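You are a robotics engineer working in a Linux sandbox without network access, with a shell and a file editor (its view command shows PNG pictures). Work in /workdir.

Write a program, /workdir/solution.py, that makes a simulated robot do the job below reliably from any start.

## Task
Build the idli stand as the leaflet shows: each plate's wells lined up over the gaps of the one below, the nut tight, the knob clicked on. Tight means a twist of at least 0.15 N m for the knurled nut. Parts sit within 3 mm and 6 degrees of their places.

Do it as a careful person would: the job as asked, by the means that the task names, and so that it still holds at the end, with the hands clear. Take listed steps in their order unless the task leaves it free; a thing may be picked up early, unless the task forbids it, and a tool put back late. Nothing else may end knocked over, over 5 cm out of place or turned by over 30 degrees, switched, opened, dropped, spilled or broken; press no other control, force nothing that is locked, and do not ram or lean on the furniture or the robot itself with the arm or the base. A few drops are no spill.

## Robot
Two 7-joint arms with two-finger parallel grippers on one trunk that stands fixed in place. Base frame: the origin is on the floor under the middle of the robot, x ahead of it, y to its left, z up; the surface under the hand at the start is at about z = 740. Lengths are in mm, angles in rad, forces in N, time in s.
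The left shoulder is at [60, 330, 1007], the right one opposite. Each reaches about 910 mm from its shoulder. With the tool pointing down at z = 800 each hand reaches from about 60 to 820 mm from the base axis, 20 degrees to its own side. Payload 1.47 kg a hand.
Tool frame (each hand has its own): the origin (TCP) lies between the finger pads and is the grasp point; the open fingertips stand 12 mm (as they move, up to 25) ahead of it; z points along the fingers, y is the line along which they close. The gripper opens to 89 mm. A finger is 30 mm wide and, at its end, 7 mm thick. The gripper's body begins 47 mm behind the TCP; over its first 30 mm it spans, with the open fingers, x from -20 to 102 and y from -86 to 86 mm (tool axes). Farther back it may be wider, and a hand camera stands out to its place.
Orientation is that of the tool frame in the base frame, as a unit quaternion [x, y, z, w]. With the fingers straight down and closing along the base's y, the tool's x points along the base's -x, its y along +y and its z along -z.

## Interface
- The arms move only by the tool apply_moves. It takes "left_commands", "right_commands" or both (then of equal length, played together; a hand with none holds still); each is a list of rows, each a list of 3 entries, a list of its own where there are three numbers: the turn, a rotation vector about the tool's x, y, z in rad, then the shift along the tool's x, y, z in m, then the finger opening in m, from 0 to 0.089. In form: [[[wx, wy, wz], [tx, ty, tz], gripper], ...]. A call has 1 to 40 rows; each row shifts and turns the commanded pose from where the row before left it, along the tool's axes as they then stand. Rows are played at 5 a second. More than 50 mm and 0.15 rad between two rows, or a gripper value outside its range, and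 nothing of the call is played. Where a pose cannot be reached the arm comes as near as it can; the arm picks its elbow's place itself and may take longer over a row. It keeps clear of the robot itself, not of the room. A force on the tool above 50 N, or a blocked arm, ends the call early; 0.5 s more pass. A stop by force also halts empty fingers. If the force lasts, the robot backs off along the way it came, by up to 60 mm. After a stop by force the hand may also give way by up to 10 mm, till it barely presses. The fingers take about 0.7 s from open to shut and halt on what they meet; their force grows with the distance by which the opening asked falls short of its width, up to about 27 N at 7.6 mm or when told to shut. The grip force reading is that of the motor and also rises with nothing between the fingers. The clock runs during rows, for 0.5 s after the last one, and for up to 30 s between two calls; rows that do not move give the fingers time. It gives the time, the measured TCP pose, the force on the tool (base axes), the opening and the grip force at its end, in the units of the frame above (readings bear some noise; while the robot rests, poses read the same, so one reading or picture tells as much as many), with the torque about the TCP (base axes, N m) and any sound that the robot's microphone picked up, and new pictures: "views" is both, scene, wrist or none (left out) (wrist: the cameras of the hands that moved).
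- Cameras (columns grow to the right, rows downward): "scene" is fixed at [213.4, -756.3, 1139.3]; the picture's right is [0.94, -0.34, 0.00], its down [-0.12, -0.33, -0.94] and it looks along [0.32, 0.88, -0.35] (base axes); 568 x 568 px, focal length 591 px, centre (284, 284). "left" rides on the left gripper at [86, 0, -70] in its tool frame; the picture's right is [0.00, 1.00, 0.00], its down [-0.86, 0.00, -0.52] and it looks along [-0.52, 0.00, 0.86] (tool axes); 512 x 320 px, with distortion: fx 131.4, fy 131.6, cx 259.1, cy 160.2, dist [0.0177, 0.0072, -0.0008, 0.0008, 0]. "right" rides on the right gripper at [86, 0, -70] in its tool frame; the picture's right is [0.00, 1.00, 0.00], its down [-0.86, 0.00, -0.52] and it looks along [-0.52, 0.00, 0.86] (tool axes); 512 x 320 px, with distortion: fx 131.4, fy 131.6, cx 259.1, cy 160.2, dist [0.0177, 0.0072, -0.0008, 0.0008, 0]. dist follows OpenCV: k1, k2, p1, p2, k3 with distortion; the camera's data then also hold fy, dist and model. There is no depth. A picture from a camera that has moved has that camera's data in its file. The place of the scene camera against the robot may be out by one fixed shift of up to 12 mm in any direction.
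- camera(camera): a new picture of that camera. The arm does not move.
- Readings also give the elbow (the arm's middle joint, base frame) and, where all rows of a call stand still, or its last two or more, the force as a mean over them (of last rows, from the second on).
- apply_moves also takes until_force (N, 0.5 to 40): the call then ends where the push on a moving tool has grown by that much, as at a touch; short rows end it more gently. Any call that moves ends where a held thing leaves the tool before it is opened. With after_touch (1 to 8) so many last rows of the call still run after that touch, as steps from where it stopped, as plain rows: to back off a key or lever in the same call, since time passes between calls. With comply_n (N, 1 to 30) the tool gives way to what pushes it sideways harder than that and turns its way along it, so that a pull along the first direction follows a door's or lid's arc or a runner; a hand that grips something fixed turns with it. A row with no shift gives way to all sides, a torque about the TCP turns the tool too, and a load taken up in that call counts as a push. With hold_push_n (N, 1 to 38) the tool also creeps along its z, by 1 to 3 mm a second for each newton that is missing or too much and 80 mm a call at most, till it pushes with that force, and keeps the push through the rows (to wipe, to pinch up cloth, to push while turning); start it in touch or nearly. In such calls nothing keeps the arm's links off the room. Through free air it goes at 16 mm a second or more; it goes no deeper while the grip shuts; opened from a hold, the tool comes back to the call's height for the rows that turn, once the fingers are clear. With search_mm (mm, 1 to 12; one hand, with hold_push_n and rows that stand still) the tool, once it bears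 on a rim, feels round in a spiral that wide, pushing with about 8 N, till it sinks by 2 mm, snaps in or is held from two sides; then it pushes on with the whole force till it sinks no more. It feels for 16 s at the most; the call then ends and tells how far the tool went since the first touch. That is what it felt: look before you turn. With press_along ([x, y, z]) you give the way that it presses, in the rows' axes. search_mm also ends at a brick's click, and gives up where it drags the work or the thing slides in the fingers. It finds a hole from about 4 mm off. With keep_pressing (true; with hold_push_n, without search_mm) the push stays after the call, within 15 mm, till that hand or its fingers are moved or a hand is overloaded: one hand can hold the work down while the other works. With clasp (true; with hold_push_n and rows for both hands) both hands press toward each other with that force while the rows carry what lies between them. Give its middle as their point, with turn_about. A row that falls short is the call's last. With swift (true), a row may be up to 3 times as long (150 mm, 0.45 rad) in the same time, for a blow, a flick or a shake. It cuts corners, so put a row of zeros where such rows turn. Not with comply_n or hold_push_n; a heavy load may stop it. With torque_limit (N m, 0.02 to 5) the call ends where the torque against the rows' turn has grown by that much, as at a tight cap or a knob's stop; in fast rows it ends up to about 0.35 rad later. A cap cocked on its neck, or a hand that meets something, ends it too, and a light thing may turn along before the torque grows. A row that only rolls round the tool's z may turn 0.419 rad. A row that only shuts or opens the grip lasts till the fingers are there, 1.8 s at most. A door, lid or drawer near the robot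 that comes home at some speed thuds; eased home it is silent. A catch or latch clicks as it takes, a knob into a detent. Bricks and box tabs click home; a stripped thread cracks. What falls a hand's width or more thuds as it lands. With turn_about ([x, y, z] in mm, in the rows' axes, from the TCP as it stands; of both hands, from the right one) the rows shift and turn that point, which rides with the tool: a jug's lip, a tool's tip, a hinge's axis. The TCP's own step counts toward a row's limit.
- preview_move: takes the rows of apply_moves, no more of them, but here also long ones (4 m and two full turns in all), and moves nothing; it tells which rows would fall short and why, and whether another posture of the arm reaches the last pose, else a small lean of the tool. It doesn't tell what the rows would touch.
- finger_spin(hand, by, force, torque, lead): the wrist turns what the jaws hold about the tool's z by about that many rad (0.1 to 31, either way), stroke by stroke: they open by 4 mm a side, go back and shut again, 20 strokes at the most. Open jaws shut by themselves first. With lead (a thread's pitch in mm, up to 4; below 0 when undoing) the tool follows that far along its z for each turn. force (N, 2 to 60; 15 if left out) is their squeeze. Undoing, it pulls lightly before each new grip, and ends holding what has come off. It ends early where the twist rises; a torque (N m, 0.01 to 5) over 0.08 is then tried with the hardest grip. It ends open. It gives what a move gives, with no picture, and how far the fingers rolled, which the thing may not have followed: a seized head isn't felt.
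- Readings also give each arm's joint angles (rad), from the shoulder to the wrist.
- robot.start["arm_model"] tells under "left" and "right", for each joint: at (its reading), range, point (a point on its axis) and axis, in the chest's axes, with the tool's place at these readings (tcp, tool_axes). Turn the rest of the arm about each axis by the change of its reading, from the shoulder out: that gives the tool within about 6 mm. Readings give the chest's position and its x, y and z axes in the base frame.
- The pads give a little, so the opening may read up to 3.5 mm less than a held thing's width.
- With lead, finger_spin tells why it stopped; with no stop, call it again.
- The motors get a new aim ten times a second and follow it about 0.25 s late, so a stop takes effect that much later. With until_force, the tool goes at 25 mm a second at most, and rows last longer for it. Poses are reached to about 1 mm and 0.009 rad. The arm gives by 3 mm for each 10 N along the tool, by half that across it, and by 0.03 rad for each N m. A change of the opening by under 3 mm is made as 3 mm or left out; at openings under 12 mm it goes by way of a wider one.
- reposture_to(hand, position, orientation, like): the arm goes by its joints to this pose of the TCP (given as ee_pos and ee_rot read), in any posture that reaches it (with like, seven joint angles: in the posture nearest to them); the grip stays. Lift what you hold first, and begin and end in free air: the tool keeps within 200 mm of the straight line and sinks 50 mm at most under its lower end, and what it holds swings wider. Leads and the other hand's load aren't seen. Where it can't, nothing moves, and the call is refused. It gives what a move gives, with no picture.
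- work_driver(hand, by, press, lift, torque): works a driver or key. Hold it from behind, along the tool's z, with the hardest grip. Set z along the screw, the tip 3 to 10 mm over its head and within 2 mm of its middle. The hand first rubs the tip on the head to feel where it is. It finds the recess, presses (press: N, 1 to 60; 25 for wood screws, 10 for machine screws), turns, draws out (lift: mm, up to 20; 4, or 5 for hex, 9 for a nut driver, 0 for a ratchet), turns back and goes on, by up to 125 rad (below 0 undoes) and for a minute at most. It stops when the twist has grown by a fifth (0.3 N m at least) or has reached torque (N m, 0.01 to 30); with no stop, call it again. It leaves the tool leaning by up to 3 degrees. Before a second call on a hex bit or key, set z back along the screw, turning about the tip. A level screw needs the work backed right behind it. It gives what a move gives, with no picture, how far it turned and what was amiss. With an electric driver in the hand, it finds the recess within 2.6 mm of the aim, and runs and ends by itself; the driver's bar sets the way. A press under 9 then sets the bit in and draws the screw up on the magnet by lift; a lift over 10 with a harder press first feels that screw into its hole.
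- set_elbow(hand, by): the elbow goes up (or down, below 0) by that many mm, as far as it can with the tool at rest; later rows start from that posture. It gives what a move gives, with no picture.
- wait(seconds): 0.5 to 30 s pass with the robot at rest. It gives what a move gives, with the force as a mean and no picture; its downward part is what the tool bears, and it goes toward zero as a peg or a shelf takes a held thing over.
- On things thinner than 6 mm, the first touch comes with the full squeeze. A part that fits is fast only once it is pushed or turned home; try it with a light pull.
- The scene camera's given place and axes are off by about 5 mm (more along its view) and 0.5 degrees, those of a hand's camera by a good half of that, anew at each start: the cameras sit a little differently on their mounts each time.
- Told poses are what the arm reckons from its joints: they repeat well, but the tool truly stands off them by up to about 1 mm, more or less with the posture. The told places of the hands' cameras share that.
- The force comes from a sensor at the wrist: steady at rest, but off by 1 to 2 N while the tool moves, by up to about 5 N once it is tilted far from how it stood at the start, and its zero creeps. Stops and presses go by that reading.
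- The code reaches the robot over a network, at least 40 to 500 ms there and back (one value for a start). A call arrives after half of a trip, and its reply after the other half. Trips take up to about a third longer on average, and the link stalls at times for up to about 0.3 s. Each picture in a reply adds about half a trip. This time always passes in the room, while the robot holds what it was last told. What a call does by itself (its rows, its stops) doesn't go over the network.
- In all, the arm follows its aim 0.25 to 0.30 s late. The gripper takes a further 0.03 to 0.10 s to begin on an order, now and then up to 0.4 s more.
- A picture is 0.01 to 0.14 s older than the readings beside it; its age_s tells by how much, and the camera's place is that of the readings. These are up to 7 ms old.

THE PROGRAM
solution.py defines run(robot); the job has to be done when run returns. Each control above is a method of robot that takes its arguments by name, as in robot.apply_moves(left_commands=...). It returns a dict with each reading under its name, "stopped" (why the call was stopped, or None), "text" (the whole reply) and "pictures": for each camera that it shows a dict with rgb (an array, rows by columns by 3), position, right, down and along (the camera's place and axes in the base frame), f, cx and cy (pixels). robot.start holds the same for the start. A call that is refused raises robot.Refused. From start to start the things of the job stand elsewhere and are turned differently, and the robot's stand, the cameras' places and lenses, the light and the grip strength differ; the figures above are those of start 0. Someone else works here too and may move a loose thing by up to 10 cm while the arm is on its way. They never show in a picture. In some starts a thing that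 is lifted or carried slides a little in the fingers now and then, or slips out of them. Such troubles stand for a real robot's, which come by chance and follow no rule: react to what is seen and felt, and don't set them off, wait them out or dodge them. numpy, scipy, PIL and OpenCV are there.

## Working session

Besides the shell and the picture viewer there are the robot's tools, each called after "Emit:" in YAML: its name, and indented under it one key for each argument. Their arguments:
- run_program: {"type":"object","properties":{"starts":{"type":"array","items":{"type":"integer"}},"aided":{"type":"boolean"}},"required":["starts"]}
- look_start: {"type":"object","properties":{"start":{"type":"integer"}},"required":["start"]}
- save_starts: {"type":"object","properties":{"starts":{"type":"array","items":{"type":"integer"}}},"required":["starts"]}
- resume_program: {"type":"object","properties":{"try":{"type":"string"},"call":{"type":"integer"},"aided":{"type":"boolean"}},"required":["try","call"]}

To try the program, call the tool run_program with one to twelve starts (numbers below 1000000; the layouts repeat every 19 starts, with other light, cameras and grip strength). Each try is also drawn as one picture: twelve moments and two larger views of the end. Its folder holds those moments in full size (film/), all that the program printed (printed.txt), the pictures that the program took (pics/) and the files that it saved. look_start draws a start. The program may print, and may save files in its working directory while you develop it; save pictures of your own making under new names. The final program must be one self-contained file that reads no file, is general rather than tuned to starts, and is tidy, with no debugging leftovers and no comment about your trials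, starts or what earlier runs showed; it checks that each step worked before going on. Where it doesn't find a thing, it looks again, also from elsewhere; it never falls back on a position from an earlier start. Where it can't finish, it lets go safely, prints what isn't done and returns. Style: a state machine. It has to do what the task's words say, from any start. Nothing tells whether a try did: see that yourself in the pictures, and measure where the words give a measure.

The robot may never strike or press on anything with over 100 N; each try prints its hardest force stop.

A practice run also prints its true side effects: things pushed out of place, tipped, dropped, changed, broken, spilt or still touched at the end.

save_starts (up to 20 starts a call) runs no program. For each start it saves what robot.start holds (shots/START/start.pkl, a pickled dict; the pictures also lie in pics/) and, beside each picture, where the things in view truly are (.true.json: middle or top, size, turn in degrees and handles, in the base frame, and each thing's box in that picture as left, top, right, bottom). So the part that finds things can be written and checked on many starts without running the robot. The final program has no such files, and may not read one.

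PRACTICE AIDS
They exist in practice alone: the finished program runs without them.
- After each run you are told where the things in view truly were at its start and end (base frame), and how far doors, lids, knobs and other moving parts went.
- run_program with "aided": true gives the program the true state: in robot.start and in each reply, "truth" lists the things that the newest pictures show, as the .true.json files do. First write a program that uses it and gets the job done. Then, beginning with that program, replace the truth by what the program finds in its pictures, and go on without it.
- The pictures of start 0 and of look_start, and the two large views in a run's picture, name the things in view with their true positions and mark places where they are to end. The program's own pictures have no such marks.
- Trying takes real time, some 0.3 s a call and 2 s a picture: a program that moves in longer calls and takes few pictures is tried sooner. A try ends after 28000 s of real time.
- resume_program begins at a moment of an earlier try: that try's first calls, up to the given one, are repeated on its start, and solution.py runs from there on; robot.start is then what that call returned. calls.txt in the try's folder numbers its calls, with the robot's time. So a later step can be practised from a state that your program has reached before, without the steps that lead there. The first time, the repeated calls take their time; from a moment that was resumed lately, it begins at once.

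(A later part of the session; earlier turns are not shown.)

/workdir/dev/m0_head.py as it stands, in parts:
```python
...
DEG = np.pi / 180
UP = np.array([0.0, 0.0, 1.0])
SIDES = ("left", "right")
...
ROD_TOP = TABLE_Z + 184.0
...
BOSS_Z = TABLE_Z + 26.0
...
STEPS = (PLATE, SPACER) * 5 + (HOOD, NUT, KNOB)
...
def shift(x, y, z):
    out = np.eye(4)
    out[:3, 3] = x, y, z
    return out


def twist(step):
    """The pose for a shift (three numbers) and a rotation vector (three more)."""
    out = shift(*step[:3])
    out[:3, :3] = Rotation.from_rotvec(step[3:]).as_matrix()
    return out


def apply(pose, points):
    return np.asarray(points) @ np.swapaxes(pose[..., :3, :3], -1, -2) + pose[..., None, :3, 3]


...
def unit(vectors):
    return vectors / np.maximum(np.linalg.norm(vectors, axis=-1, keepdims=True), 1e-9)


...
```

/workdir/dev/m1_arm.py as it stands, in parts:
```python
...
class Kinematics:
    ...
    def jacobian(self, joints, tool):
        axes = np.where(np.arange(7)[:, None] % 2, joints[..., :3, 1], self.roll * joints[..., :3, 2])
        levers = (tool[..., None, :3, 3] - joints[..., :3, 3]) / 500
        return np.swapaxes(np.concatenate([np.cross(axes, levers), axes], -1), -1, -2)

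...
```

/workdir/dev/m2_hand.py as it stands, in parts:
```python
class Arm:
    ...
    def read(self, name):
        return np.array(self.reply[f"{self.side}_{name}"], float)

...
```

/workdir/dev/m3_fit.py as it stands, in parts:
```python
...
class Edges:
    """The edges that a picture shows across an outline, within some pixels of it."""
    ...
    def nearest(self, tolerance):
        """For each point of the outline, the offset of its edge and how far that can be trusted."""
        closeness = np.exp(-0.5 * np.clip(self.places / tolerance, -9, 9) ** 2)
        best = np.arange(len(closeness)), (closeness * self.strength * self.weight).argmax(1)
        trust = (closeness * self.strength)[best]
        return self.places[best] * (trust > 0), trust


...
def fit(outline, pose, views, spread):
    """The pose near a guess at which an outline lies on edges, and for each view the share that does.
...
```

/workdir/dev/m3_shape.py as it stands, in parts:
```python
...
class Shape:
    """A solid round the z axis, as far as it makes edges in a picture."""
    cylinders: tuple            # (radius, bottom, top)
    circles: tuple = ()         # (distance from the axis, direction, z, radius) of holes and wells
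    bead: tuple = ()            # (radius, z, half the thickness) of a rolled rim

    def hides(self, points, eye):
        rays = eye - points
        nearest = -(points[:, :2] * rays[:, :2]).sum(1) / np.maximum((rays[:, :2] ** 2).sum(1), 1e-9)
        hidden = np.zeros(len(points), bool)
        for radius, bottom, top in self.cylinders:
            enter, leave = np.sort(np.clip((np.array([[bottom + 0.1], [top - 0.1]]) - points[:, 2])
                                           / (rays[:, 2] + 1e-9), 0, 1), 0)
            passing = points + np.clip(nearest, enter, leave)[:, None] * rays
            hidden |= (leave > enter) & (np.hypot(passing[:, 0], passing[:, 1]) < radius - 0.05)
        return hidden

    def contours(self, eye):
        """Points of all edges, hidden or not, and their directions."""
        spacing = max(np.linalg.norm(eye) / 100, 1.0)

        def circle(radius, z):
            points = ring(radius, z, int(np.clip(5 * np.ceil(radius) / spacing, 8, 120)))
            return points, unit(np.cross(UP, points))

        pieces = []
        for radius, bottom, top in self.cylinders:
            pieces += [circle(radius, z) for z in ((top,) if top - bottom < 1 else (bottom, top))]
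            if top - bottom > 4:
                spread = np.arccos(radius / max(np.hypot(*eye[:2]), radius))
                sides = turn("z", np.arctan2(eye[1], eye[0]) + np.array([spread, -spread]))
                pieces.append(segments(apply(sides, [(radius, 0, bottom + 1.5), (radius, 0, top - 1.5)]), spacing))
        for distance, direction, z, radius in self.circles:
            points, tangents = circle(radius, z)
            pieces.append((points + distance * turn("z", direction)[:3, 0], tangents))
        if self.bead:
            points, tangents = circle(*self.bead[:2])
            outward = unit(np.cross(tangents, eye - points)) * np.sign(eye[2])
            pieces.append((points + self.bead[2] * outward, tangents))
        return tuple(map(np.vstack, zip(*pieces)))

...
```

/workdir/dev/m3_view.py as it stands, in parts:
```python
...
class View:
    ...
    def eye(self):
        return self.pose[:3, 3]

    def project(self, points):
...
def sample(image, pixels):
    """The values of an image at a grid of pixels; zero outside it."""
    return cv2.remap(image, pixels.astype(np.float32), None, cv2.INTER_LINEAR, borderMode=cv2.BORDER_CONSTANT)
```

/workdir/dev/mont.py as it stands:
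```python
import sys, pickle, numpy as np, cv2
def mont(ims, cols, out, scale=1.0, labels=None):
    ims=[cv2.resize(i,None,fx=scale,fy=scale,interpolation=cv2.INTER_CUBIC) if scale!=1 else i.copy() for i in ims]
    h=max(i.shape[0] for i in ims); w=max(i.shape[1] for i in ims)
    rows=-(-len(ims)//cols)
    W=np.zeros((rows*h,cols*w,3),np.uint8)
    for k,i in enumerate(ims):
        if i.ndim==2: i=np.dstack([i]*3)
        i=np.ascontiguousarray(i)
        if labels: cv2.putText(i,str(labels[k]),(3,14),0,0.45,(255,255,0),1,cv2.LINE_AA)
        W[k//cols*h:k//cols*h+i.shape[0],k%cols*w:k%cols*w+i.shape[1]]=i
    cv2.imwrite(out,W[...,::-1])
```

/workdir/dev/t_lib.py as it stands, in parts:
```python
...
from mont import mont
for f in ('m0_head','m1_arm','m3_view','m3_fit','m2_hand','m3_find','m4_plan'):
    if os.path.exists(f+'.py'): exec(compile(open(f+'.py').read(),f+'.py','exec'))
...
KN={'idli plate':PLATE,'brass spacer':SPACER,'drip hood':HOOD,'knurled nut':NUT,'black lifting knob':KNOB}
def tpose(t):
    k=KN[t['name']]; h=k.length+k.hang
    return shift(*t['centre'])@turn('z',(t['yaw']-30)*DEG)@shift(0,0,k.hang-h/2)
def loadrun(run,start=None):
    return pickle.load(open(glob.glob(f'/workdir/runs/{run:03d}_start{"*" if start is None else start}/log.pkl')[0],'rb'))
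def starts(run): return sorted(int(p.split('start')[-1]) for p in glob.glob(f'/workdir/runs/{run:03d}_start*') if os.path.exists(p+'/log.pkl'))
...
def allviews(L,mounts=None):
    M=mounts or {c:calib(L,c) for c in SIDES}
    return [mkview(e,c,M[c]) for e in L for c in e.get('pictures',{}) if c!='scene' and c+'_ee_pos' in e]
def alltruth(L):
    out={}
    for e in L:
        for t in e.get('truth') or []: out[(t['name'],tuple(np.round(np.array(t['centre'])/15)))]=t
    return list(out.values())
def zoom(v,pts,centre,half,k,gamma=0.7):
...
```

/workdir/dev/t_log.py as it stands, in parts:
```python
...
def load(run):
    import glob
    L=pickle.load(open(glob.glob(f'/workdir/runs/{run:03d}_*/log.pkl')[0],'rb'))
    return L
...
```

```bash
cd /workdir/dev; cat > t_lay.py <<'E'
import json,glob,numpy as np
for s in range(19):
    T={}
    for st in (s,s+19):
        for f in glob.glob(f'../shots/{st}/pics/*.true.json'):
            for t in json.load(open(f))['things']: T.setdefault((t['name'],tuple(np.round(np.array(t['centre'][:2])/40))),t) if st==s else None
    ab={'idli plate':'P','brass spacer':'s','drip hood':'H','knurled nut':'N','black lifting knob':'K','idli stand foot':'F'}
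    print(s,' '.join(f"{ab[t['name']]}({t['centre'][0]:.0f},{t['centre'][1]:.0f},{t['centre'][2]-740:.0f}{'/%d'%t['tilt'] if t['tilt'] else ''})" for t in sorted(T.values(),key=lambda t:t['name']) if t['name'] in ab))
E
python3 t_lay.py; python3 - <<'E'
import json,glob
# are layouts s and s+19 identical?
for s in (3,9,16):
    for st in (s,s+19):
        d=json.load(open(f'/workdir/shots/{st}/pics/000_scene.true.json'))
        print(st,[(t['name'][:3],t['centre'][:2],t['tilt']) for t in d['things']][:6])
E
```

```text
0 K(645,-280,24) s(636,512,15) s(585,250,19) s(645,250,19) s(585,-30,19) s(565,-286,15) H(597,-155,19) P(443,461,19) P(443,289,19) P(597,375,19) P(443,-69,19) P(443,-241,19) F(568,110,92) N(645,-30,15)
1 K(579,-333,24) s(500,459,15) s(535,200,19) s(595,200,19) s(517,-84,19) s(519,-334,19) H(530,-209,19) P(393,411,19) P(393,239,19) P(547,325,19) P(376,-124,19) P(377,-296,19) F(482,54,92) N(577,-83,15)
2 K(718,-178,24) s(714,605,15) s(658,346,15) s(695,350,19) s(635,70,19) s(660,-163,15) H(647,-55,19) P(493,561,19) P(493,389,19) P(647,475,19) P(493,31,19) P(493,-141,19) F(589,219,92) N(695,70,15)
3 K(745,-335,24) s(714,465,15) s(690,184,17/15) s(745,200,19) s(881,-223,6) s(683,-317,15) H(697,-210,19) P(543,411,19) P(543,239,19) P(697,325,19) P(542,-124,19) P(543,-296,19) F(633,64,92) N(744,-85,15)
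4 K(675,-267,24) s(672,535,15) s(635,250,19) s(695,250,19) s(628,-34,19) s(748,-197,6) H(638,-160,19) P(493,461,19) P(493,289,19) P(647,375,19) P(486,-71,19) P(482,-243,19) F(571,112,92) N(805,-170,6)
5 K(545,-280,24) s(501,537,15) s(492,334,15) s(477,237,18/16) s(485,-30,19) s(596,-218,6) H(497,-155,19) P(355,547,16/7) P(343,289,19) P(604,441,16/7) P(343,-69,19) P(343,-241,19) F(433,101,92) N(560,-27,15)
6 K(685,-236,15) s(573,585,15) s(608,293,15) s(645,300,19) s(638,32,15) s(575,-230,19) H(589,-106,19) P(404,566,18/3) P(443,339,19) P(597,425,19) P(437,-17,19) P(434,-189,19) F(542,146,92) N(705,-140,6)
7 K(692,-218,15) s(633,577,15) s(585,300,19) s(645,300,19) s(585,20,19) s(585,-230,19) H(597,-105,19) P(443,511,19) P(443,339,19) P(597,425,19) P(443,-19,19) P(443,-191,19) F(524,162,92) N(645,20,15)
8 K(803,-283,15) s(667,537,15) s(635,250,19) s(695,250,19) s(635,-30,19) s(651,-278,18/15) H(647,-155,19) P(446,481,19) P(493,289,19) P(647,375,19) P(493,-69,19) P(493,-241,19) F(599,114,92) N(691,-18,15)
9 K(600,-335,24) s(620,496,11/43) s(548,192,18/16) s(595,200,19) s(534,-80,19) s(526,-330,19) H(542,-205,19) P(393,411,19) P(393,239,19) P(547,325,19) P(391,-114,19) P(386,-286,19) F(440,66,92) N(743,-261,6)
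10 K(737,-373,24) s(627,408,15) s(685,150,19) s(761,146,17/15) s(685,-130,19) s(685,-380,19) H(697,-255,19) P(500,374,19) P(543,189,19) P(697,275,19) P(543,-169,19) P(543,-341,19) F(661,5,92) N(849,-344,6)
11 K(728,-293,24) s(730,509,15) s(685,250,19) s(745,250,19) s(882,-191,6) s(795,-275,6) H(687,-165,19) P(543,461,19) P(543,289,19) P(697,375,19) P(537,-71,19) P(528,-243,19) F(615,106,92) N(741,-43,15)
12 K(595,-280,24) s(577,520,15) s(553,233,15) s(595,250,19) s(535,-30,19) s(535,-280,19) H(547,-155,19) P(393,461,19) P(346,203,16/7) P(547,375,19) P(393,-69,19) P(393,-241,19) F(515,114,92) N(595,-30,15)
13 K(789,-165,15) s(668,634,15) s(688,332,15) s(744,335,18/17) s(668,69,19) s(652,-184,15) H(681,-56,19) P(543,561,19) P(478,227,10) P(697,475,19) P(527,29,19) P(528,-143,19) F(661,201,92) N(728,70,15)
14 K(798,-215,15) s(633,583,15) s(687,282,15) s(745,300,19) s(670,20,19) s(672,-230,19) H(683,-105,19) P(490,574,19/3) P(543,339,19) P(697,425,19) P(528,-20,19) P(530,-192,19) F(643,165,92) N(730,21,15)
15 K(541,-191,24) s(558,608,15) s(464,333,15) s(545,350,19) s(670,-56,6) s(481,-189,19) H(496,-65,19) P(343,561,19) P(277,218,10) P(497,475,19) P(344,25,19) P(340,-147,19) F(460,210,92) N(547,59,15)
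16 K(595,-280,24) s(591,552,9/90) s(562,318,15) s(517,295,15) s(535,-30,19) s(535,-280,19) H(547,-155,19) P(385,427,19) P(347,209,15/9) P(637,424,17/8) P(393,-69,19) P(380,-253,19) F(523,111,92) N(702,-222,6)
17 K(545,-280,24) s(548,556,9/90) s(485,250,19) s(545,250,19) s(485,-30,19) s(484,-263,17/14) H(497,-155,19) P(343,461,19) P(313,289,19) P(517,421,19) P(343,-69,19) P(343,-241,19) F(433,112,92) N(717,-166,6)
18 K(595,-380,24) s(574,407,15) s(535,150,19) s(577,148,15) s(535,-130,19) s(549,-369,15) H(547,-255,19) P(341,424,17/5) P(393,189,19) P(547,275,19) P(393,-169,19) P(393,-341,19) F(489,4,92) N(595,-130,15)
3 [('idl', [633.0, 64.0], 0), ('idl', [543.0, 411.0], 0), ('bra', [714.0, 465.0], 0), ('idl', [543.0, 239.0], 0), ('bra', [690.0, 184.0], 15), ('idl', [697.0, 325.0], 0)]
22 [('idl', [633.0, 64.0], 0), ('idl', [543.0, 411.0], 0), ('bra', [714.0, 465.0], 0), ('idl', [543.0, 239.0], 0), ('bra', [690.0, 184.0], 15), ('idl', [697.0, 325.0], 0)]
9 [('idl', [440.0, 66.0], 0), ('idl', [393.0, 411.0], 0), ('bra', [620.0, 496.0], 43), ('idl', [393.0, 239.0], 0), ('bra', [548.0, 192.0], 16), ('idl', [547.0, 325.0], 0)]
28 [('idl', [440.0, 66.0], 0), ('idl', [393.0, 411.0], 0), ('bra', [620.0, 496.0], 43), ('idl', [393.0, 239.0], 0), ('bra', [548.0, 192.0], 16), ('idl', [547.0, 325.0], 0)]
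16 [('idl', [523.0, 111.0], 0), ('idl', [385.0, 427.0], 0), ('bra', [591.0, 552.0], 90), ('idl', [347.0, 209.0], 9), ('bra', [562.0, 318.0], 0), ('idl', [637.0, 424.0], 8)]
35 [('idl', [523.0, 111.0], 0), ('idl', [385.0, 427.0], 0), ('bra', [591.0, 552.0], 90), ('idl', [347.0, 209.0], 9), ('bra', [562.0, 318.0], 0), ('idl', [637.0, 424.0], 8)]
```

```bash
cd /workdir/dev
cat > t_map.py <<'E'
exec(open('t_lib.py').read())
X,Y=np.meshgrid(np.arange(1000,150,-2.5),np.arange(780,-560,-2.5),indexing='ij'); G=np.stack([X,Y,0*X+757],-1)
ims=[]
for s in map(int,sys.argv[1:]):
    L=loadrun(15,s); acc=0; W=1e-9; rgb=0
    for v in allviews(L):
        lg=np.log(v.rgb+12); F=np.dstack([lg[...,0]-lg[...,1],lg[...,2]-lg[...,1],lg.mean(2)]).astype(np.float32)
        uv=v.project(G); f=sample(F,uv); ok=sample(v.open,uv)>0.99
        c=f[ok]; ref=np.median(c[c[:,0]<np.percentile(c[:,0],20)],0); f-=ref
        grey=0.6*f[...,0]+0.8*f[...,1]
        d=np.linalg.norm(G-v.eye,axis=-1); w=ok*((v.eye[2]-757)/d)**2*(300/d)**4
        cl=np.dstack([np.clip((-grey-0.1)/0.15,0,1),np.clip((grey-0.03)/0.07,0,1)*(f[...,0]<0.4),np.clip((-f[...,2]-0.3)/0.4,0,1)])
        acc=acc+cl*w[...,None]; W=W+w; rgb=rgb+sample(v.rgb,uv)*w[...,None]
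    ims+=[(rgb/W[...,None]).astype(np.uint8),(255*acc/W[...,None]).astype(np.uint8)]
mont(ims,2,'/tmp/a.png')
E
python3 t_map.py 24 28 35
```

```text
(no output)
```

View /tmp/a.png

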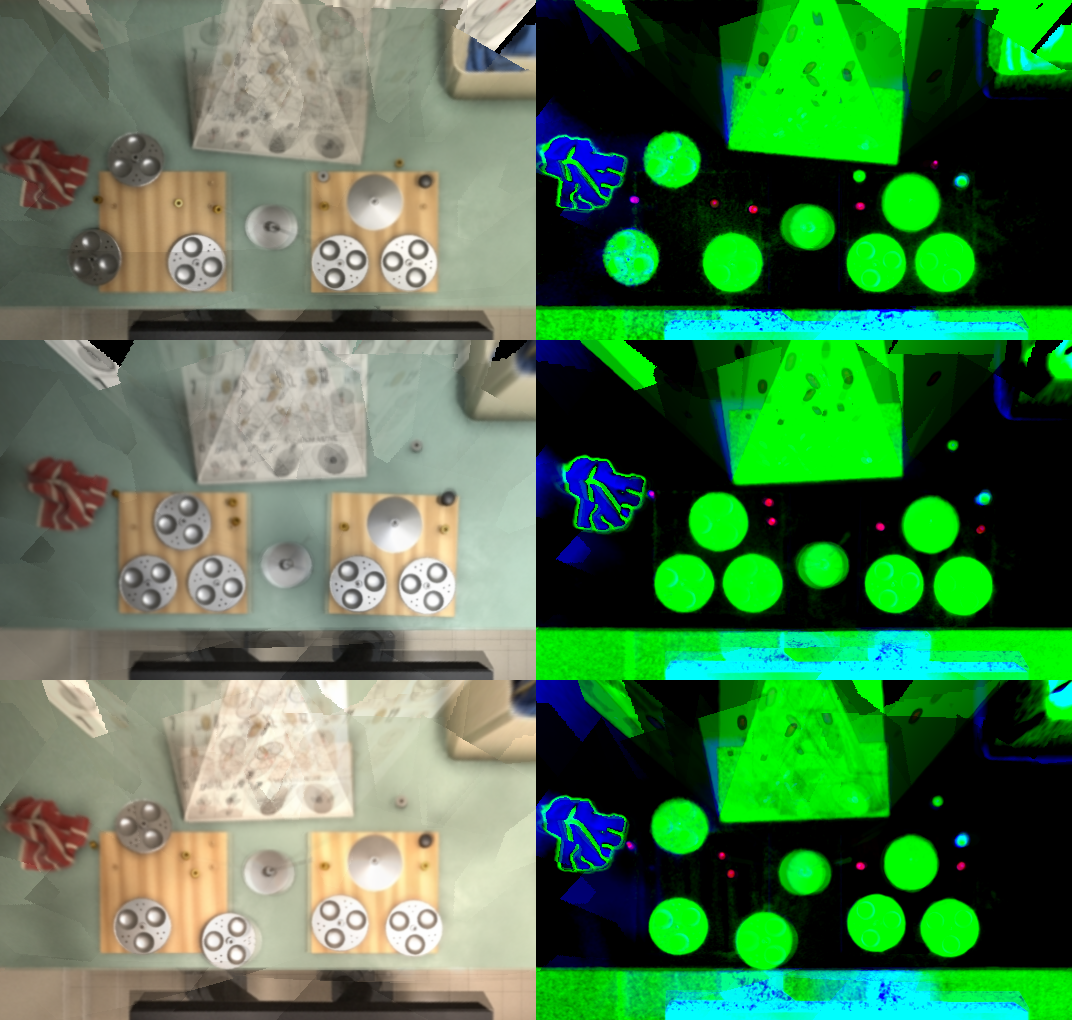

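```bash
cd /workdir/dev; cat > t_bias.py <<'E'
exec(open('t_lib.py').read()); exec(open('m3_shape.py').read())
def plate(p):
    R,zb,zs,dw,rw,d1,d2,a2,rh,Rh,zt=p
    c=[(dw,k*120*DEG,zs,rw) for k in range(3)]+[(d,(60+k*120+a)*DEG,zs,rh) for k in range(3) for d,a in ((d1,0),(d2,a2),(d2,-a2))]
    return Shape(((Rh,zs,zt),),tuple(c)+((0,0,zt,4.34),),(R,zb,0.0))
p=np.array([70.6,1.5,1.0,40.3,25.8,41.9,55.5,8.3,2.3,10.4,11.]); n=len(p)
def adj(T):
    R,t=T[:3,:3],T[:3,3]; K=np.array([[0,-t[2],t[1]],[t[2],0,-t[0]],[-t[1],t[0],0]]); return np.block([[R,K@R],[np.zeros((3,3)),R]])
data=[]
for s in starts(15):
    L=loadrun(15,s); P=[tpose(t) for t in alltruth(L) if t['name']=='idli plate' and t['tilt']==0]; V=allviews(L)
    for c in SIDES: data.append((f'{s}{c[0]}',[(v,q) for v in V if v.side==c for q in P if np.linalg.norm(v.eye-q[:3,3])<480]))
M=pickle.load(open('/tmp/M0.pkl','rb'))
for c in SIDES: data.append(('0'+c[0],[(v,v.e['extra']['pose']) for run in (8,10) for v in allviews(loadrun(run),M) if v.side==c and v.e['tag']=='pre' and v.e['extra']['kind']=='plate']))
common=np.zeros(6); own=np.zeros((len(data),6)); N=n+6+6*len(data)
for g in data:
    for v,q in g[1]: v.base=v.pose.copy()
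for it in range(4):
    A=np.zeros((N,N)); b=np.zeros(N); sh=plate(p)
    for gi,(name,items) in enumerate(data):
        for v,pose in items:
            v.pose=v.base@twist(common+own[gi])
            eye=apply(np.linalg.inv(pose),[v.eye])[0]; P,_=sh.contours(eye); vis=~sh.hides(P,eye); e=Edges(v,pose,sh,3)
            if len(e.pixels)<30: continue
            px=v.project(apply(pose,P[vis])); keep=(np.abs(px[:,None]-e.pixels).sum(2)<1e-6).any(1); cols=[]
            if keep.sum()!=len(e.pixels): continue
            for k in range(n):
                for d in (-1e-4,1e-4):
                    q=p.copy(); q[k]+=d; P2=plate(q).contours(eye)[0]
                    if len(P2)==len(P): break
                cols.append(((v.project(apply(pose,P2[vis]))-px)[keep]*e.normal).sum(1)/d)
            o,t=e.nearest(1.5 if it<2 else 1.0); Jc=-e.jacobian@adj(np.linalg.inv(pose)@v.pose); J=np.hstack([np.array(cols).T,Jc,Jc]); W=t/0.7**2
            Jp=e.jacobian; Hi=np.linalg.inv(Jp.T*W@Jp+np.diag(1/np.array([.5,.5,.4,.002,.002,.006])**2)); B=J.T*W@Jp
            ix=np.r_[0:n+6,n+6+6*gi:n+12+6*gi]
            A[np.ix_(ix,ix)]+=J.T*W@J-B@Hi@B.T; b[ix]+=J.T*W@o-B@Hi@(Jp.T*W@o)
    pr=np.r_[np.ones(n)*1e-2,np.ones(6)*1e-2,np.tile(1/np.array([.8,.8,1.,.004,.004,.004])**2,len(data))]
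    x=np.linalg.solve(A+np.diag(pr),b-pr*np.r_[np.zeros(n+6),own.ravel()]); p=p+x[:n]; common+=x[n:n+6]; own+=x[n+6:].reshape(-1,6)
    k=np.r_[1,1,1,1/DEG,1/DEG,1/DEG]; print(p,common*k)
print('own std',own.std(0)*k); print(own[-2:]*k); print(np.sqrt(np.diag(np.linalg.inv(A+np.diag(pr))))[:n+6]*np.r_[np.ones(n),k])
E
time python3 t_bias.py
```

```text
[70.19  0.16  0.27 40.34 25.57 41.78 55.32  8.28  2.45 10.16 10.05] [ 1.53  0.3  -0.83  0.03 -0.19 -0.03]
[70.06 -0.42  0.08 40.31 25.5  41.77 55.28  8.28  2.53 10.    9.76] [ 1.66 -0.09 -1.21 -0.04 -0.19 -0.02]
[70.07 -0.42  0.24 40.3  25.51 41.8  55.32  8.28  2.56 10.2   9.94] [ 1.56  0.03 -1.37 -0.03 -0.16 -0.02]
[70.05 -0.45  0.33 40.3  25.51 41.82 55.33  8.28  2.56 10.32 10.05] [ 1.43  0.11 -1.46 -0.03 -0.14 -0.02]
own std [0.56 0.47 0.87 0.13 0.09 0.1 ]
[[-1.23 -0.56  1.48  0.33  0.03  0.24]
 [-0.66 -1.18  1.49 -0.05 -0.04  0.02]]
[0.02 0.26 0.26 0.02 0.01 0.04 0.03 0.03 0.01 0.03 0.26 0.21 0.25 0.3  0.05 0.05 0.05]
real	0m21.626s
user	0m24.560s
sys	0m1.082s
```

```bash
cd /workdir/dev; grep -v "^ *$" ../runs/008_start0/printed.txt | cut -c1-150 | head -48; cat > t_v.py <<'E'
exec(open('t_lib.py').read())
M=pickle.load(open('/tmp/M0.pkl','rb'))
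V=allviews(loadrun(8),M)
vs=[v for v in V if v.e['tag']=='hover'][:4:2]+[v for v in V if v.e['tag']=='after'][:2]+[v for v in allviews(loadrun(10),M) if v.e['tag']=='tip'][:2]
mont([v.raw for v in vs],2,'/tmp/a.png',1.2)
E
python3 t_v.py
```

```text
== 0 plate left [443.  289.  763.5] cost 0.01 call 2
  grip False 20.8 [-0.2  0.6  1.1] [-0.   0.3 -0.2  2.3  0.7  1.   0.6]
  lifted ([442.0, 289.0, 806.0], 165.0, 0, 'foot', [568.0, 110.0, 832.0], -73.0, 0)
  near ([568.0, 110.0, 931.0], 167.0, 0, 'foot', [568.0, 110.0, 832.0], -73.0, 0) [ 0.2  0.3 -0.   1.8  0.7  1.2  1.2]
   probe (1, 0) [568.6 109.9 929.4] True [568.7 110.6 923.9] [-0.2  0.2 -0.8] [-20. -30.  40.]
   probe (2, 0) [570.1 110.2 928.3] True [570.2 110.  924.6] [-1.   0.3 -0.1] [-30. -10.  60.]
   probe (3, 0) [570.8 110.1 928.7] True [570.9 110.2 925. ] [-0.3 -0.1  0.5] [-20. -30.  40.]
   probe (-1, 0) [567.2 110.  929.5] False [567.7 110.4 912.1] [-0.6  0.1 -0.7] [ 10. -80.  70.]
   probe (-2, 0) [566.6 110.1 929.3] True [567.1 110.1 924. ] [0.3 0.  0.7] [ 30. -80.  60.]
   probe (-3, 0) [564.4 110.2 929. ] True [564.7 110.1 925. ] [-0.4  0.1  0.4] [-50. -80.  70.]
   probe (0, 1) [567.6 111.3 928.8] True [567.8 111.4 923.5] [-0.2 -0.4 -1.5] [-70. -50.  60.]
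   probe (0, 2) [568.1 111.8 929. ] True [567.9 111.6 923.1] [-0.1 -1.4 -1.4] [-90. -60.  50.]
   probe (0, 3) [567.5 113.5 929.8] True [568.  114.1 924.8] [-0.4  0.   0.2] [-30. -70.  70.]
   probe (0, -1) [567.8 109.4 929.2] False [567.8 109.5 911.7] [-0.4  0.2 -0.9] [ 20. -60.  70.]
   probe (0, -2) [568.7 108.  929.2] True [568.3 108.1 925. ] [-0.3 -0.2  0.3] [ 10. -50.  70.]
   probe (0, -3) [568.2 107.1 928.8] True [567.8 107.3 924.9] [-0.3 -0.1  0.3] [-20. -90.  70.]
  near ([568.0, 110.0, 930.0], 167.0, 0, 'foot', [568.0, 110.0, 832.0], -73.0, 0)
  thread False [568.3 110.6 910.4]
  seat True [568.4 110.1 767. ] want 764.0 [-0.6  0.1 -0.2]
  placed ([568.0, 110.0, 767.0], 167.0, 0, 'foot', [568.0, 110.0, 832.0], -73.0, 0)
== 1 spacer left [585. 250. 759.] cost 0.00 call 60
  grip False 18.4 [-0.   0.1 -0.1] [-0.1  0.6  0.   1.8  0.7  1.1  0.8]
  lifted ([585.0, 250.0, 810.0], 99.0, 1, 'foot', [568.0, 110.0, 832.0], -73.0, 0)
  near ([568.0, 111.0, 937.0], 100.0, 1, 'foot', [568.0, 110.0, 832.0], -73.0, 0) [0.1 0.3 0.1 1.8 0.7 1.2 1.2]
   probe (1, 0) [568.7 110.5 929.3] True [568.6 110.9 922.2] [-0.9 -0.7 -0.1] [-60. -50.  70.]
   probe (2, 0) [570.9 110.6 929.7] True [571.1 110.4 923.5] [-0.7  0.1  0.2] [-40. -30.  70.]
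   probe (3, 0) [570.2 110.  928.7] True [570.8 110.7 923.7] [-0.8  0.4  0.3] [-70. -70. 100.]
   probe (-1, 0) [566.7 109.5 928.4] False [567.6 110.6 911.2] [-0.3  0.3 -0.6] [-70. -30.  60.]
   probe (-2, 0) [566.3 110.3 928.5] True [567.2 110.4 921.5] [ 1.5 -0.3 -1.3] [-90. -80.  70.]
   probe (-3, 0) [563.5 110.5 929.1] True [564.  110.5 923.4] [-0.3  0.1  0.3] [-60. -60.  70.]
   probe (0, 1) [567.7 111.1 929. ] True [567.5 110.8 913.1] [-0.9 -0.9 -0.9] [-90. -70. 100.]
   probe (0, 2) [568.5 112.  929.9] True [568.6 113.3 923.7] [-0.4  0.   0.1] [-90. -50.  80.]
   probe (0, 3) [567.9 112.  928.9] True [568.5 112.9 923.4] [-0.5  0.4  0.3] [-100.  -40.   80.]
   probe (0, -1) [567.5 108.9 929.1] True [567.6 109.2 921.8] [-1.   0.  -0.9] [ -50. -110.  100.]
   probe (0, -2) [567.3 107.9 929.5] True [567.5 108.4 922.5] [-0.7  0.9 -0.2] [ -50. -100.  110.]
   probe (0, -3) [568.5 107.1 929.7] True [568.3 107.1 923.3] [-0.6 -0.2  0.3] [-30. -80.  90.]
  near ([568.0, 110.0, 937.0], 100.0, 1, 'foot', [568.0, 110.0, 832.0], -73.0, 0)
  thread False [568.7 110.7 910.6]
  seat True [568.3 109.9 776.5] want 775.0 [-0.8  0.4 -0.2]
  placed ([569.0, 110.0, 784.0], 100.0, 0, 'foot', [568.0, 110.0, 832.0], -73.0, 0)
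== 2 plate left [443.  461.  763.5] cost 0.01 call 115
  grip False 20.8 [0.3 0.7 0.4] [-0.4  0.5 -0.1  1.9  0.3  1.4  0.2]
  lifted ([443.0, 460.0, 806.0], 100.0, 0, 'foot', [568.0, 110.0, 832.0], -73.0, 0)
  near ([568.0, 110.0, 931.0], 107.0, 0, 'foot', [568.0, 110.0, 832.0], -73.0, 0) [0.1 0.5 0.1 1.4 0.5 1.5 1. ]
  thread False [567.9 111.1 910.6]
  seat True [568.8 111.9 790.3] want 788.0 [-0.8 -0.8 -0.1]
  placed ([569.0, 111.0, 791.0], 107.0, 0, 'foot', [568.0, 111.0, 832.0], -73.0, 0)
== 3 spacer left [645. 250. 759.] cost 0.01 call 133
```

View /tmp/a.png

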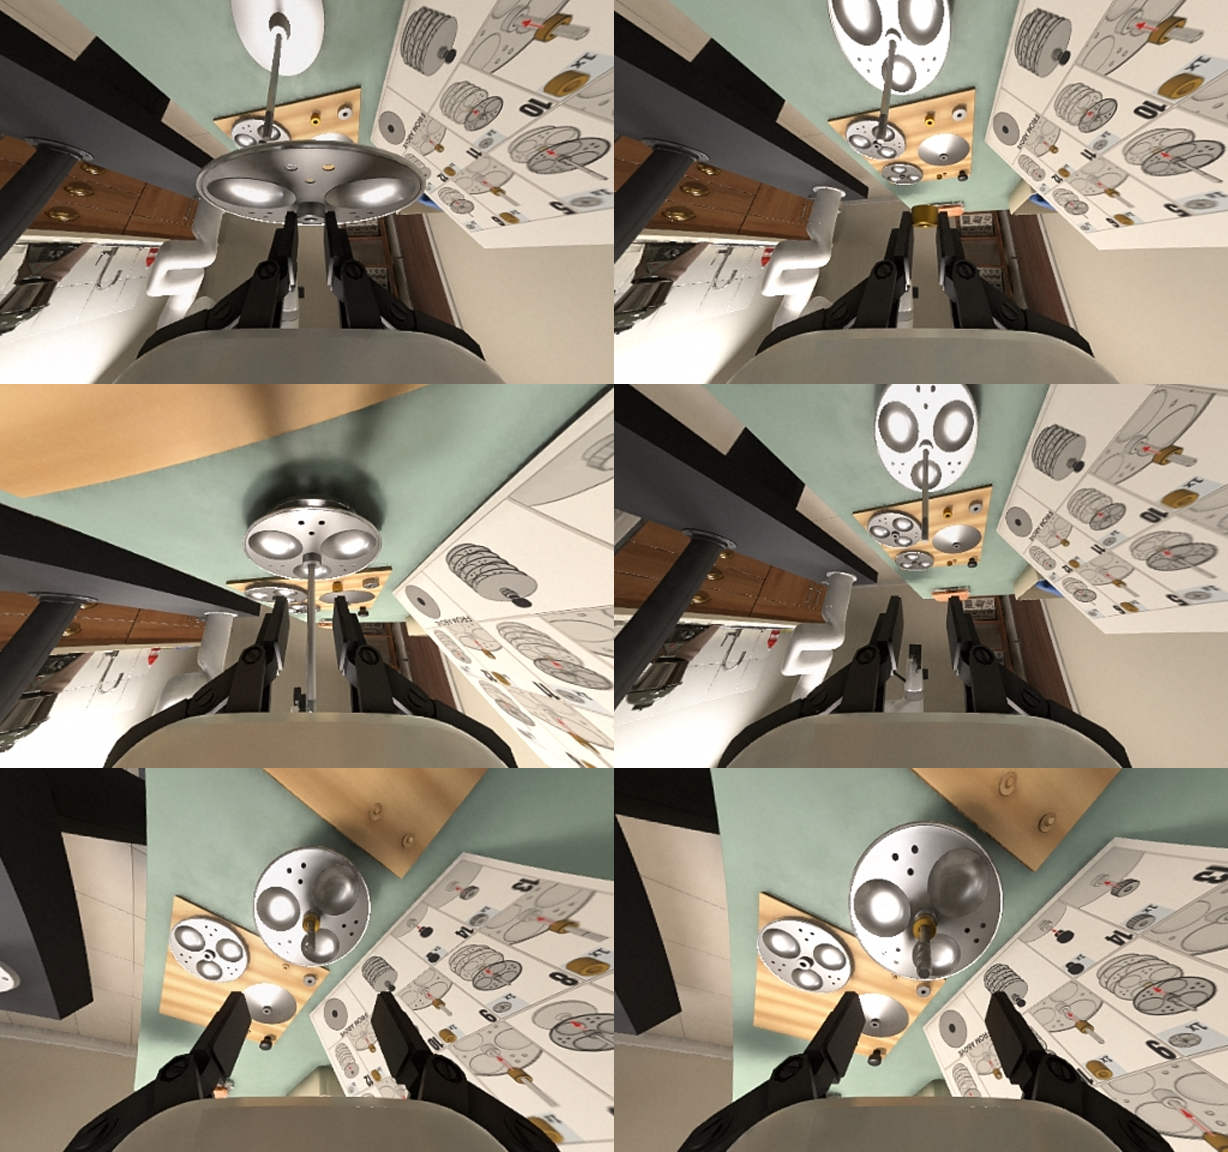

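```bash
cd /workdir/dev; cat > t_v.py <<'E'
exec(open('t_lib.py').read())
M=pickle.load(open('/tmp/M0.pkl','rb'))
V=allviews(loadrun(8),M); V10=allviews(loadrun(10),M); V12=allviews(loadrun(12),M)
near=[v for v in V+V10+V12 if v.e['tag']=='near' and v.e['extra']['kind']!='plate' and v.e['extra']['kind']!='hood']
aft=[v for v in V10 if v.e['tag']=='after']
print([(v.e['extra']['kind'],v.e['extra']['step']) for v in near]); print([(v.e['extra']['kind'],v.e['extra']['step']) for v in aft])
pts=np.array([[568,110,z] for z in (924,914,904,894)],float)
ims=[zoom(v,pts,[568,110,915],36,5) for v in (near[0],near[-3],near[-2],near[-1],aft[-2],aft[-4])]
mont(ims,3,'/tmp/a.png')
E
python3 t_v.py
```

```text
[('spacer', 1), ('spacer', 1), ('spacer', 3), ('spacer', 5), ('spacer', 7), ('spacer', 9), ('nut', 11), ('knob', 12)]
[('plate', 8), ('plate', 8), ('spacer', 9), ('spacer', 9), ('hood', 10), ('hood', 10), ('nut', 11), ('nut', 11)]
```

View /tmp/a.png

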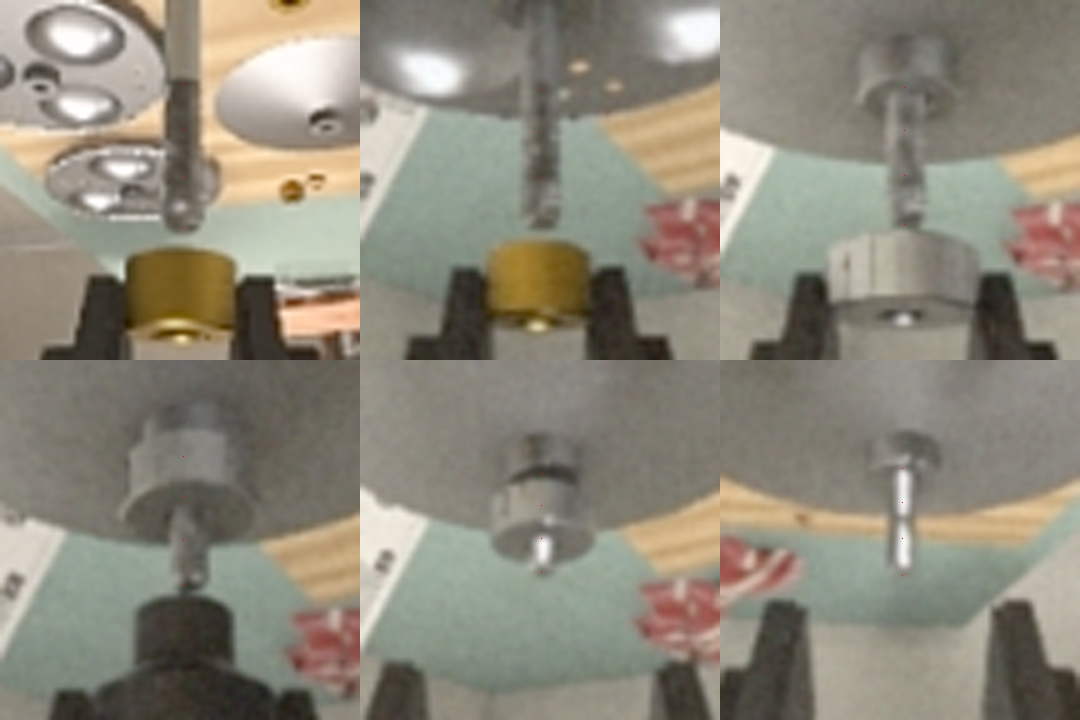

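```bash
cd /workdir/dev
python3 - <<'E'
s=open('m3_shape.py').read()
s=s.replace('''    def hides(self, points, eye):''','''    def raised(self, height, yaw=0.0):
        return Shape(tuple((radius, bottom + height, top + height) for radius, bottom, top in self.cylinders),
                     tuple((far, way + yaw, z + height, radius) for far, way, z, radius in self.circles),
                     tuple((radius, z + height, half) for radius, z, half in self.beads))

    def __add__(self, other):
        return Shape(self.cylinders + other.cylinders, self.circles + other.circles, self.beads + other.beads)

    def hides(self, points, eye):''')
s=s.replace('''    bead: tuple = ()            # (radius, z, half the thickness) of a rolled rim''','''    beads: tuple = ()           # (radius, z, half the thickness) of rolled rims''')
s=s.replace('''        if self.bead:
            points, tangents = circle(*self.bead[:2])
            outward = unit(np.cross(tangents, eye - points)) * np.sign(eye[2])
            pieces.append((points + self.bead[2] * outward, tangents))''','''        for radius, z, half in self.beads:
            points, tangents = circle(radius, z)
            pieces.append((points + half * unit(np.cross(tangents, eye - points)) * np.sign(eye[2] - z), tangents))''')
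open('m3_shape.py','w').write(s)
E
sed -i "s/'m3_fit','m2_hand'/'m3_fit','m3_shape','m2_hand'/" t_lib.py
cat > t_rod.py <<'E'
exec(open('t_lib.py').read())
M=pickle.load(open('/tmp/M0.pkl','rb'))
WELLS=tuple((40.3,k*120*DEG,1.25,25.5) for k in range(3))
HOLES=tuple((d,(60+k*120+a)*DEG,1.25,2.4) for k in range(3) for d,a in ((41.8,0),(55.3,8.3),(55.3,-8.3)))
SH={'plate':Shape(((10.1,1.25,11),),WELLS+HOLES+((0,0,11,4.4),),((69.8,0.9,float(sys.argv[1])),)),
 'hood':Shape(((70.6,-8.5,-8),(10.2,2,10.7)),((0,0,10.7,4.2),)),
 'spacer':Shape(((9.85,0.2,12.8),),((0,0,12.8,4.4),)),
 'nut':Shape(((13.8,0.3,11.7),),((0,0,11.7,3.9),)),
 'knob':Shape(((9.3,0,17),(16.5,17,28.5)))}
KK={k.name:k for k in STEPS}
G={}
for run in (8,10,12):
    for v in allviews(loadrun(run),M):
        x=v.e['extra']
        if 'kind' in x: G.setdefault((x['step'],run,x['kind']),{}).setdefault(v.e['tag'],[]).append(v)
def ax(v):
    s=unit(v.tool[:3,1]*[1,1,0]); return np.array([[s[1],-s[0],0],s,UP])
for (step,run,kind),g in sorted(G.items()):
    if 'hover' not in g: continue
    true=g['pre'][0].e['extra']['pose']; sp=np.array([3,3,3,.03,.03,.06 if kind=='plate' else 0])
    pose,s=fit(SH[kind],true,g['pre'][:3],sp); out=f'{step:2d} {kind:6s} {g["pre"][0].side[0]} pre {ax(g["pre"][0])@(pose-true)[:3,3]} {s.mean():.2f}'
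    hold=np.linalg.inv(g['grip'][0].tool)@true; hold[1,3]=0
    for tag in ('grip','lift','hover'):
        v=g[tag][0]; q,s=fit(SH[kind],v.tool@hold,[v],np.array([2,2,2,.04,.04,.03 if kind=='plate' else 0])); d=q@np.linalg.inv(v.tool@hold)
        out+=f' |{tag[0]} {ax(v)@(q-v.tool@hold)[:3,3]} {ax(v)[1]@Rotation.from_matrix(d[:3,:3]).as_rotvec()/DEG:.1f} {s[0]:.2f}'
    print(out)
    T=g['hover'][1].e['truth']; foot=[t for t in T if 'foot' in t['name']][0]['centre']; R0=shift(foot[0],foot[1],0)
    seat=BOSS_Z+sum(k.length for k in STEPS[:step]); rod=Shape(((3.9,seat,ROD_TOP-2),)); out='        rod'
    discs=[i for i in range(step) if STEPS[i].hang]; full=rod
    if discs:
        i=discs[-1]; z=BOSS_Z+sum(k.length for k in STEPS[:i]); t=min([t for t in T if KN.get(t['name']) is STEPS[i]],key=lambda t:np.linalg.norm(np.array(t['centre'])-[foot[0],foot[1],z]))
        full=rod+SH[STEPS[i].name].raised(z,(t['yaw']-30)*DEG)
        if i<step-1: full=full+SH[STEPS[i+1].name].raised(z+11)
    for sh in (rod,full):
        q,s=fit(sh.raised(-900),R0@shift(0,0,900),g['hover'][:2],np.array([3,3,1.5,0,0,.03 if sh is full else 0])); out+=f' {ax(g["hover"][0])@(q[:3,3]-R0[:3,3]-900*UP)} {s}'
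    print(out)
E
python3 t_rod.py 1.0
```

```text
 0 plate  l pre [ 1.55 -0.08 -0.63] 0.83 |g [ 0.85 -0.21 -0.53] -0.2 0.75 |l [ 0.74 -0.04 -0.42] -0.2 0.76 |h [ 0.78 -0.03 -0.41] -0.3 0.74
        rod [ 2.37 -0.13  1.51] [0.88 0.88] [ 2.37 -0.13  1.51] [0.88 0.88]
 1 spacer l pre [ 1.95 -0.12 -0.4 ] 0.84 |g [ 0.28 -0.58 -0.31] 4.7 0.79 |l [ 1.18 -0.53 -0.2 ] 2.6 0.78 |h [ 0.08  0.82 -0.3 ] 3.6 0.74
        rod [ 2.56  0.05 -0.33] [0.77 0.81] [ 3.07  0.17 -0.61] [0.8  0.83]
 2 plate  l pre [ 1.67 -0.   -0.68] 0.81 |g [ 0.64  0.04 -0.53] -0.4 0.75 |l [ 0.62  0.   -0.44] -0.3 0.74 |h [ 0.51 -0.05 -0.35] -0.7 0.78
        rod [ 2.05  0.07 -0.57] [0.83 0.84] [2.47 0.21 0.04] [0.82 0.81]
 3 spacer l pre [ 1.87 -0.34 -0.38] 0.83 |g [-1.98  2.07  0.33] 2.5 0.72 |l [-1.35 -1.38  0.23] 3.5 0.74 |h [-0.01  0.55  0.27] 1.7 0.76
        rod [ 2.46  0.07 -1.13] [0.86 0.79] [ 2.11  0.24 -0.54] [0.84 0.81]
 4 plate  l pre [ 1.41  0.18 -0.78] 0.71 |g [ 0.89  0.13 -0.63] -0.5 0.75 |l [ 0.73  0.17 -0.49] -0.1 0.70 |h [ 1.28  0.19 -0.63] -0.3 0.68
        rod [ 1.87 -0.22 -0.73] [0.72 0.71] [ 2.28 -0.18 -0.76] [0.7  0.68]
 5 spacer l pre [ 1.74 -0.22 -0.33] 0.83 |g [-0.38 -0.78  0.38] 0.3 0.75 |l [ 1.13 -0.44  0.03] -0.3 0.85 |h [ 2.49  1.87 -1.09] 1.9 0.73
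        rod [ 2.09 -0.01 -0.72] [0.77 0.86] [ 2.2  -0.25  0.02] [0.8  0.77]
 6 plate  r pre [ 1.11 -0.36 -1.  ] 0.63 |g [ 1.34  0.3  -0.49] -0.2 0.61 |l [ 1.16  0.14 -0.42] -0.2 0.58 |h [ 1.8   0.38 -0.8 ] -0.4 0.53
        rod [ 2.21  0.05 -0.15] [0.66 0.7 ] [ 1.08  0.09 -0.34] [0.69 0.69]
 7 spacer r pre [ 2.37  0.46 -1.03] 0.78 |g [ 1.45 -1.58 -0.48] 1.0 0.66 |l [-0.79  2.08  0.16] 1.8 0.65 |h [-2.24 -2.84  0.22] 1.4 0.68
        rod [ 2.26  0.09 -0.3 ] [0.63 0.56] [ 2.26  0.02 -1.23] [0.63 0.64]
 8 plate  r pre [ 1.12  0.04 -0.84] 0.62 |g [ 1.13  0.08 -0.96] 0.3 0.68 |l [ 1.14 -0.15 -0.85] 0.3 0.63 |h [ 2.26  0.48 -1.17] 0.0 0.59
        rod [ 2.65  0.31 -0.65] [0.56 0.67] [ 2.39  0.07 -1.2 ] [0.66 0.67]
 9 spacer r pre [ 2.23 -0.01 -0.66] 0.80 |g [ 0.32 -0.36  0.06] 1.4 0.70 |l [-1.11 -0.03  0.64] 2.7 0.64 |h [-1.28  0.08  0.75] 2.2 0.66
        rod [ 6.56  0.43 -3.08] [0.59 0.48] [ 1.5   0.28 -1.07] [0.62 0.59]
10 hood   r pre [ 1.5  -0.13 -0.23] 0.72 |g [ 1.75  0.12 -0.25] 0.4 0.70 |l [ 2.1   0.24 -0.11] 0.2 0.66 |h [ 2.12  0.3  -0.34] 0.2 0.71
        rod [ 0.68 -1.02 -0.98] [0.5  0.58] [ 1.5  -0.17 -0.81] [0.61 0.67]
11 nut    r pre [ 1.42  0.35 -0.84] 0.74 |g [ 2.35  0.17 -0.73] 0.0 0.63 |l [-0.52 -0.31 -0.16] -0.4 0.70 |h [ 1.8  -0.13 -0.74] -0.9 0.69
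        rod [-0.28 -2.19 -2.7 ] [0.51 0.55] [ 1.57  1.05 -0.34] [0.63 0.64]
12 knob   r pre [ 1.92  0.17 -1.  ] 0.83 |g [ 2.32 -0.07 -0.16] -1.4 0.81 |l [ 2.   -0.02  0.37] -2.8 0.83 |h [2.08 0.12 0.28] -2.5 0.77
        rod [ 0.15 -1.75 -1.55] [0.41 0.53] [ 0.79  1.28 -0.85] [0.62 0.59]
```

```bash
cd /workdir/dev; cat d_job3.py | cut -c1-200; grep -v "^ *$" ../runs/011_start0/printed.txt | cut -c1-330 | head -12; python3 - <<'E'
exec(open('t_lib.py').read())
L=loadrun(11)
for e in L:
    if e['name']=='finger_spin': print(e['left_joint angles'],e['left_ee_pos'],e['stopped'],e.get('fingers rolled'),e.get('strokes'))
print([k for k in L[-1] if not k.startswith(('left','right'))])
E
```

```text
def job(robot):
    arms={h:Arm(robot,h) for h in SIDES}; w=World(); pl=Planner(w); arm=arms['right']
    robot.camera(camera='scene')
    def show():
        robot.camera(camera='scene')
        return [(t['name'][-5:],t['centre'][2] if 'kn' not in t['name'] else t['centre'],t['yaw'],t['tilt']) for t in sorted(robot.truth,key=lambda t:t['centre'][2]) if abs(t['centre'][0]-568)<20 and 
    w.rod=np.array([568,110.]); w.leaflet=shift(w.rod[0]+140,65,TABLE_Z); w.stack=list(STEPS[:11])
    w.parts=[Part(KNOB,tpose(t)) for t in robot.truth if 'knob' in t['name']]
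    park(pl,arm); arm=arms['left']
    T=shift(568,110.3,904+3+25.2)@hand_pose(-20*DEG,0)
    arm.gap=44; goto(pl,arm,arm.model.postures(placed(T,T[:3,3]+UP*80),1)[0]); robot.tag='nut'; arm.look(placed(T,T[:3,3]+UP*30)); arm.look(T,stride=6); print(arm.joints,show(),'call',robot.n)
    for k in range(4):
        t0=arm.reply['clock']
        arm.reply=robot.finger_spin(hand='left',by=15,force=15,torque=0.2,lead=1.25); arm.aim=arm.pose; arm.gap=arm.opening
        print('spin %.0f s'%(arm.reply['clock']-t0),arm.pose[:3,3],arm.opening,arm.read('moment')*1000,arm.joints,last(arm),arm.reply['stopped'],[k for k in arm.reply if not k.startswith(('left','righ
        if arm.reply['stopped']: break
    arm.look(placed(arm.aim,arm.aim[:3,3]+UP*80))
    print('end call',robot.n)
[-0.6  0.7  1.2  1.7 -0.6  1.2 -2.7] [('plate', 767.0, 167.0, 0), ('plate', 791.0, 107.0, 0), ('plate', 815.0, 166.0, 0), (' foot', 832.0, -73.0, 0), ('plate', 839.0, 107.0, 0), ('plate', 863.0, 166.0, 0), (' hood', 887.0, 81.0, 0), ('d nut', [568.0, 110.0, 910.0], 85.0, 0)] call 12
spin 61 s [568.1 110.1 930.1] 41.3 [ -70. -130.  -10.] [-0.2  0.4  0.7  1.7 -0.3  1.1 -2.2] fingers rolled: 14.992
strokes: 6 None ['stopped', 'text', 'clock', 'chest position', 'chest axes', 'fingers rolled', 'strokes', 'truth', 'pictures'] [('plate', 767.0, 167.0, 0), ('plate', 791.0, 107.0, 0), ('plate', 815.0, 166.0, 0), (' foot', 832.0, -73.0, 0), ('plate', 839.0, 107.0, 0), ('plate', 863.0, 166.0, 0), (' hood', 887.0, 81.0, 0), ('d nut
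spin 60 s [568.  109.8 927.1] 39.2 [-50. -90. -10.] [ 0.   0.3  0.4  1.7 -0.2  1.1 -1.6] fingers rolled: 14.992
strokes: 6 None ['stopped', 'text', 'clock', 'chest position', 'chest axes', 'fingers rolled', 'strokes', 'truth', 'pictures'] [('plate', 767.0, 167.0, 0), ('plate', 791.0, 107.0, 0), ('plate', 815.0, 166.0, 0), (' foot', 832.0, -73.0, 0), ('plate', 839.0, 107.0, 0), ('plate', 863.0, 166.0, 0), (' hood', 887.0, 81.0, 0), ('d nut
spin 50 s [567.9 109.6 924.9] 39.7 [-80. -80.   0.] [ 0.2  0.3  0.2  1.7 -0.1  1.1 -0.3] fingers rolled: 8.116
strokes: 5
stopped: the twist at the wrist rose to the torque asked for the twist at the wrist rose to the torque asked for ['stopped', 'text', 'clock', 'chest position', 'chest axes', 'fingers rolled', 'strokes', 'truth', 'pictures'] [('plate', 767.0, 167.0, 0), ('plate', 791.0, 107.0, 0), ('plate', 815.0, 166.0, 0), (' foot', 832.0, -73.
end call 19
[-0.175, 0.382, 0.677, 1.747, -0.262, 1.107, -2.199] [568.1, 110.1, 930.1] None 14.992 6
[0.021, 0.347, 0.445, 1.744, -0.169, 1.096, -1.562] [568.0, 109.8, 927.1] None 14.992 6
[0.194, 0.33, 0.25, 1.749, -0.096, 1.082, -0.337] [567.9, 109.6, 924.9] the twist at the wrist rose to the torque asked for 8.116 5
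['stopped', 'text', 'clock', 'chest position', 'chest axes', 'call', 'name', 'tag', 'kw', 'extra', 'truth', 'pictures']
```

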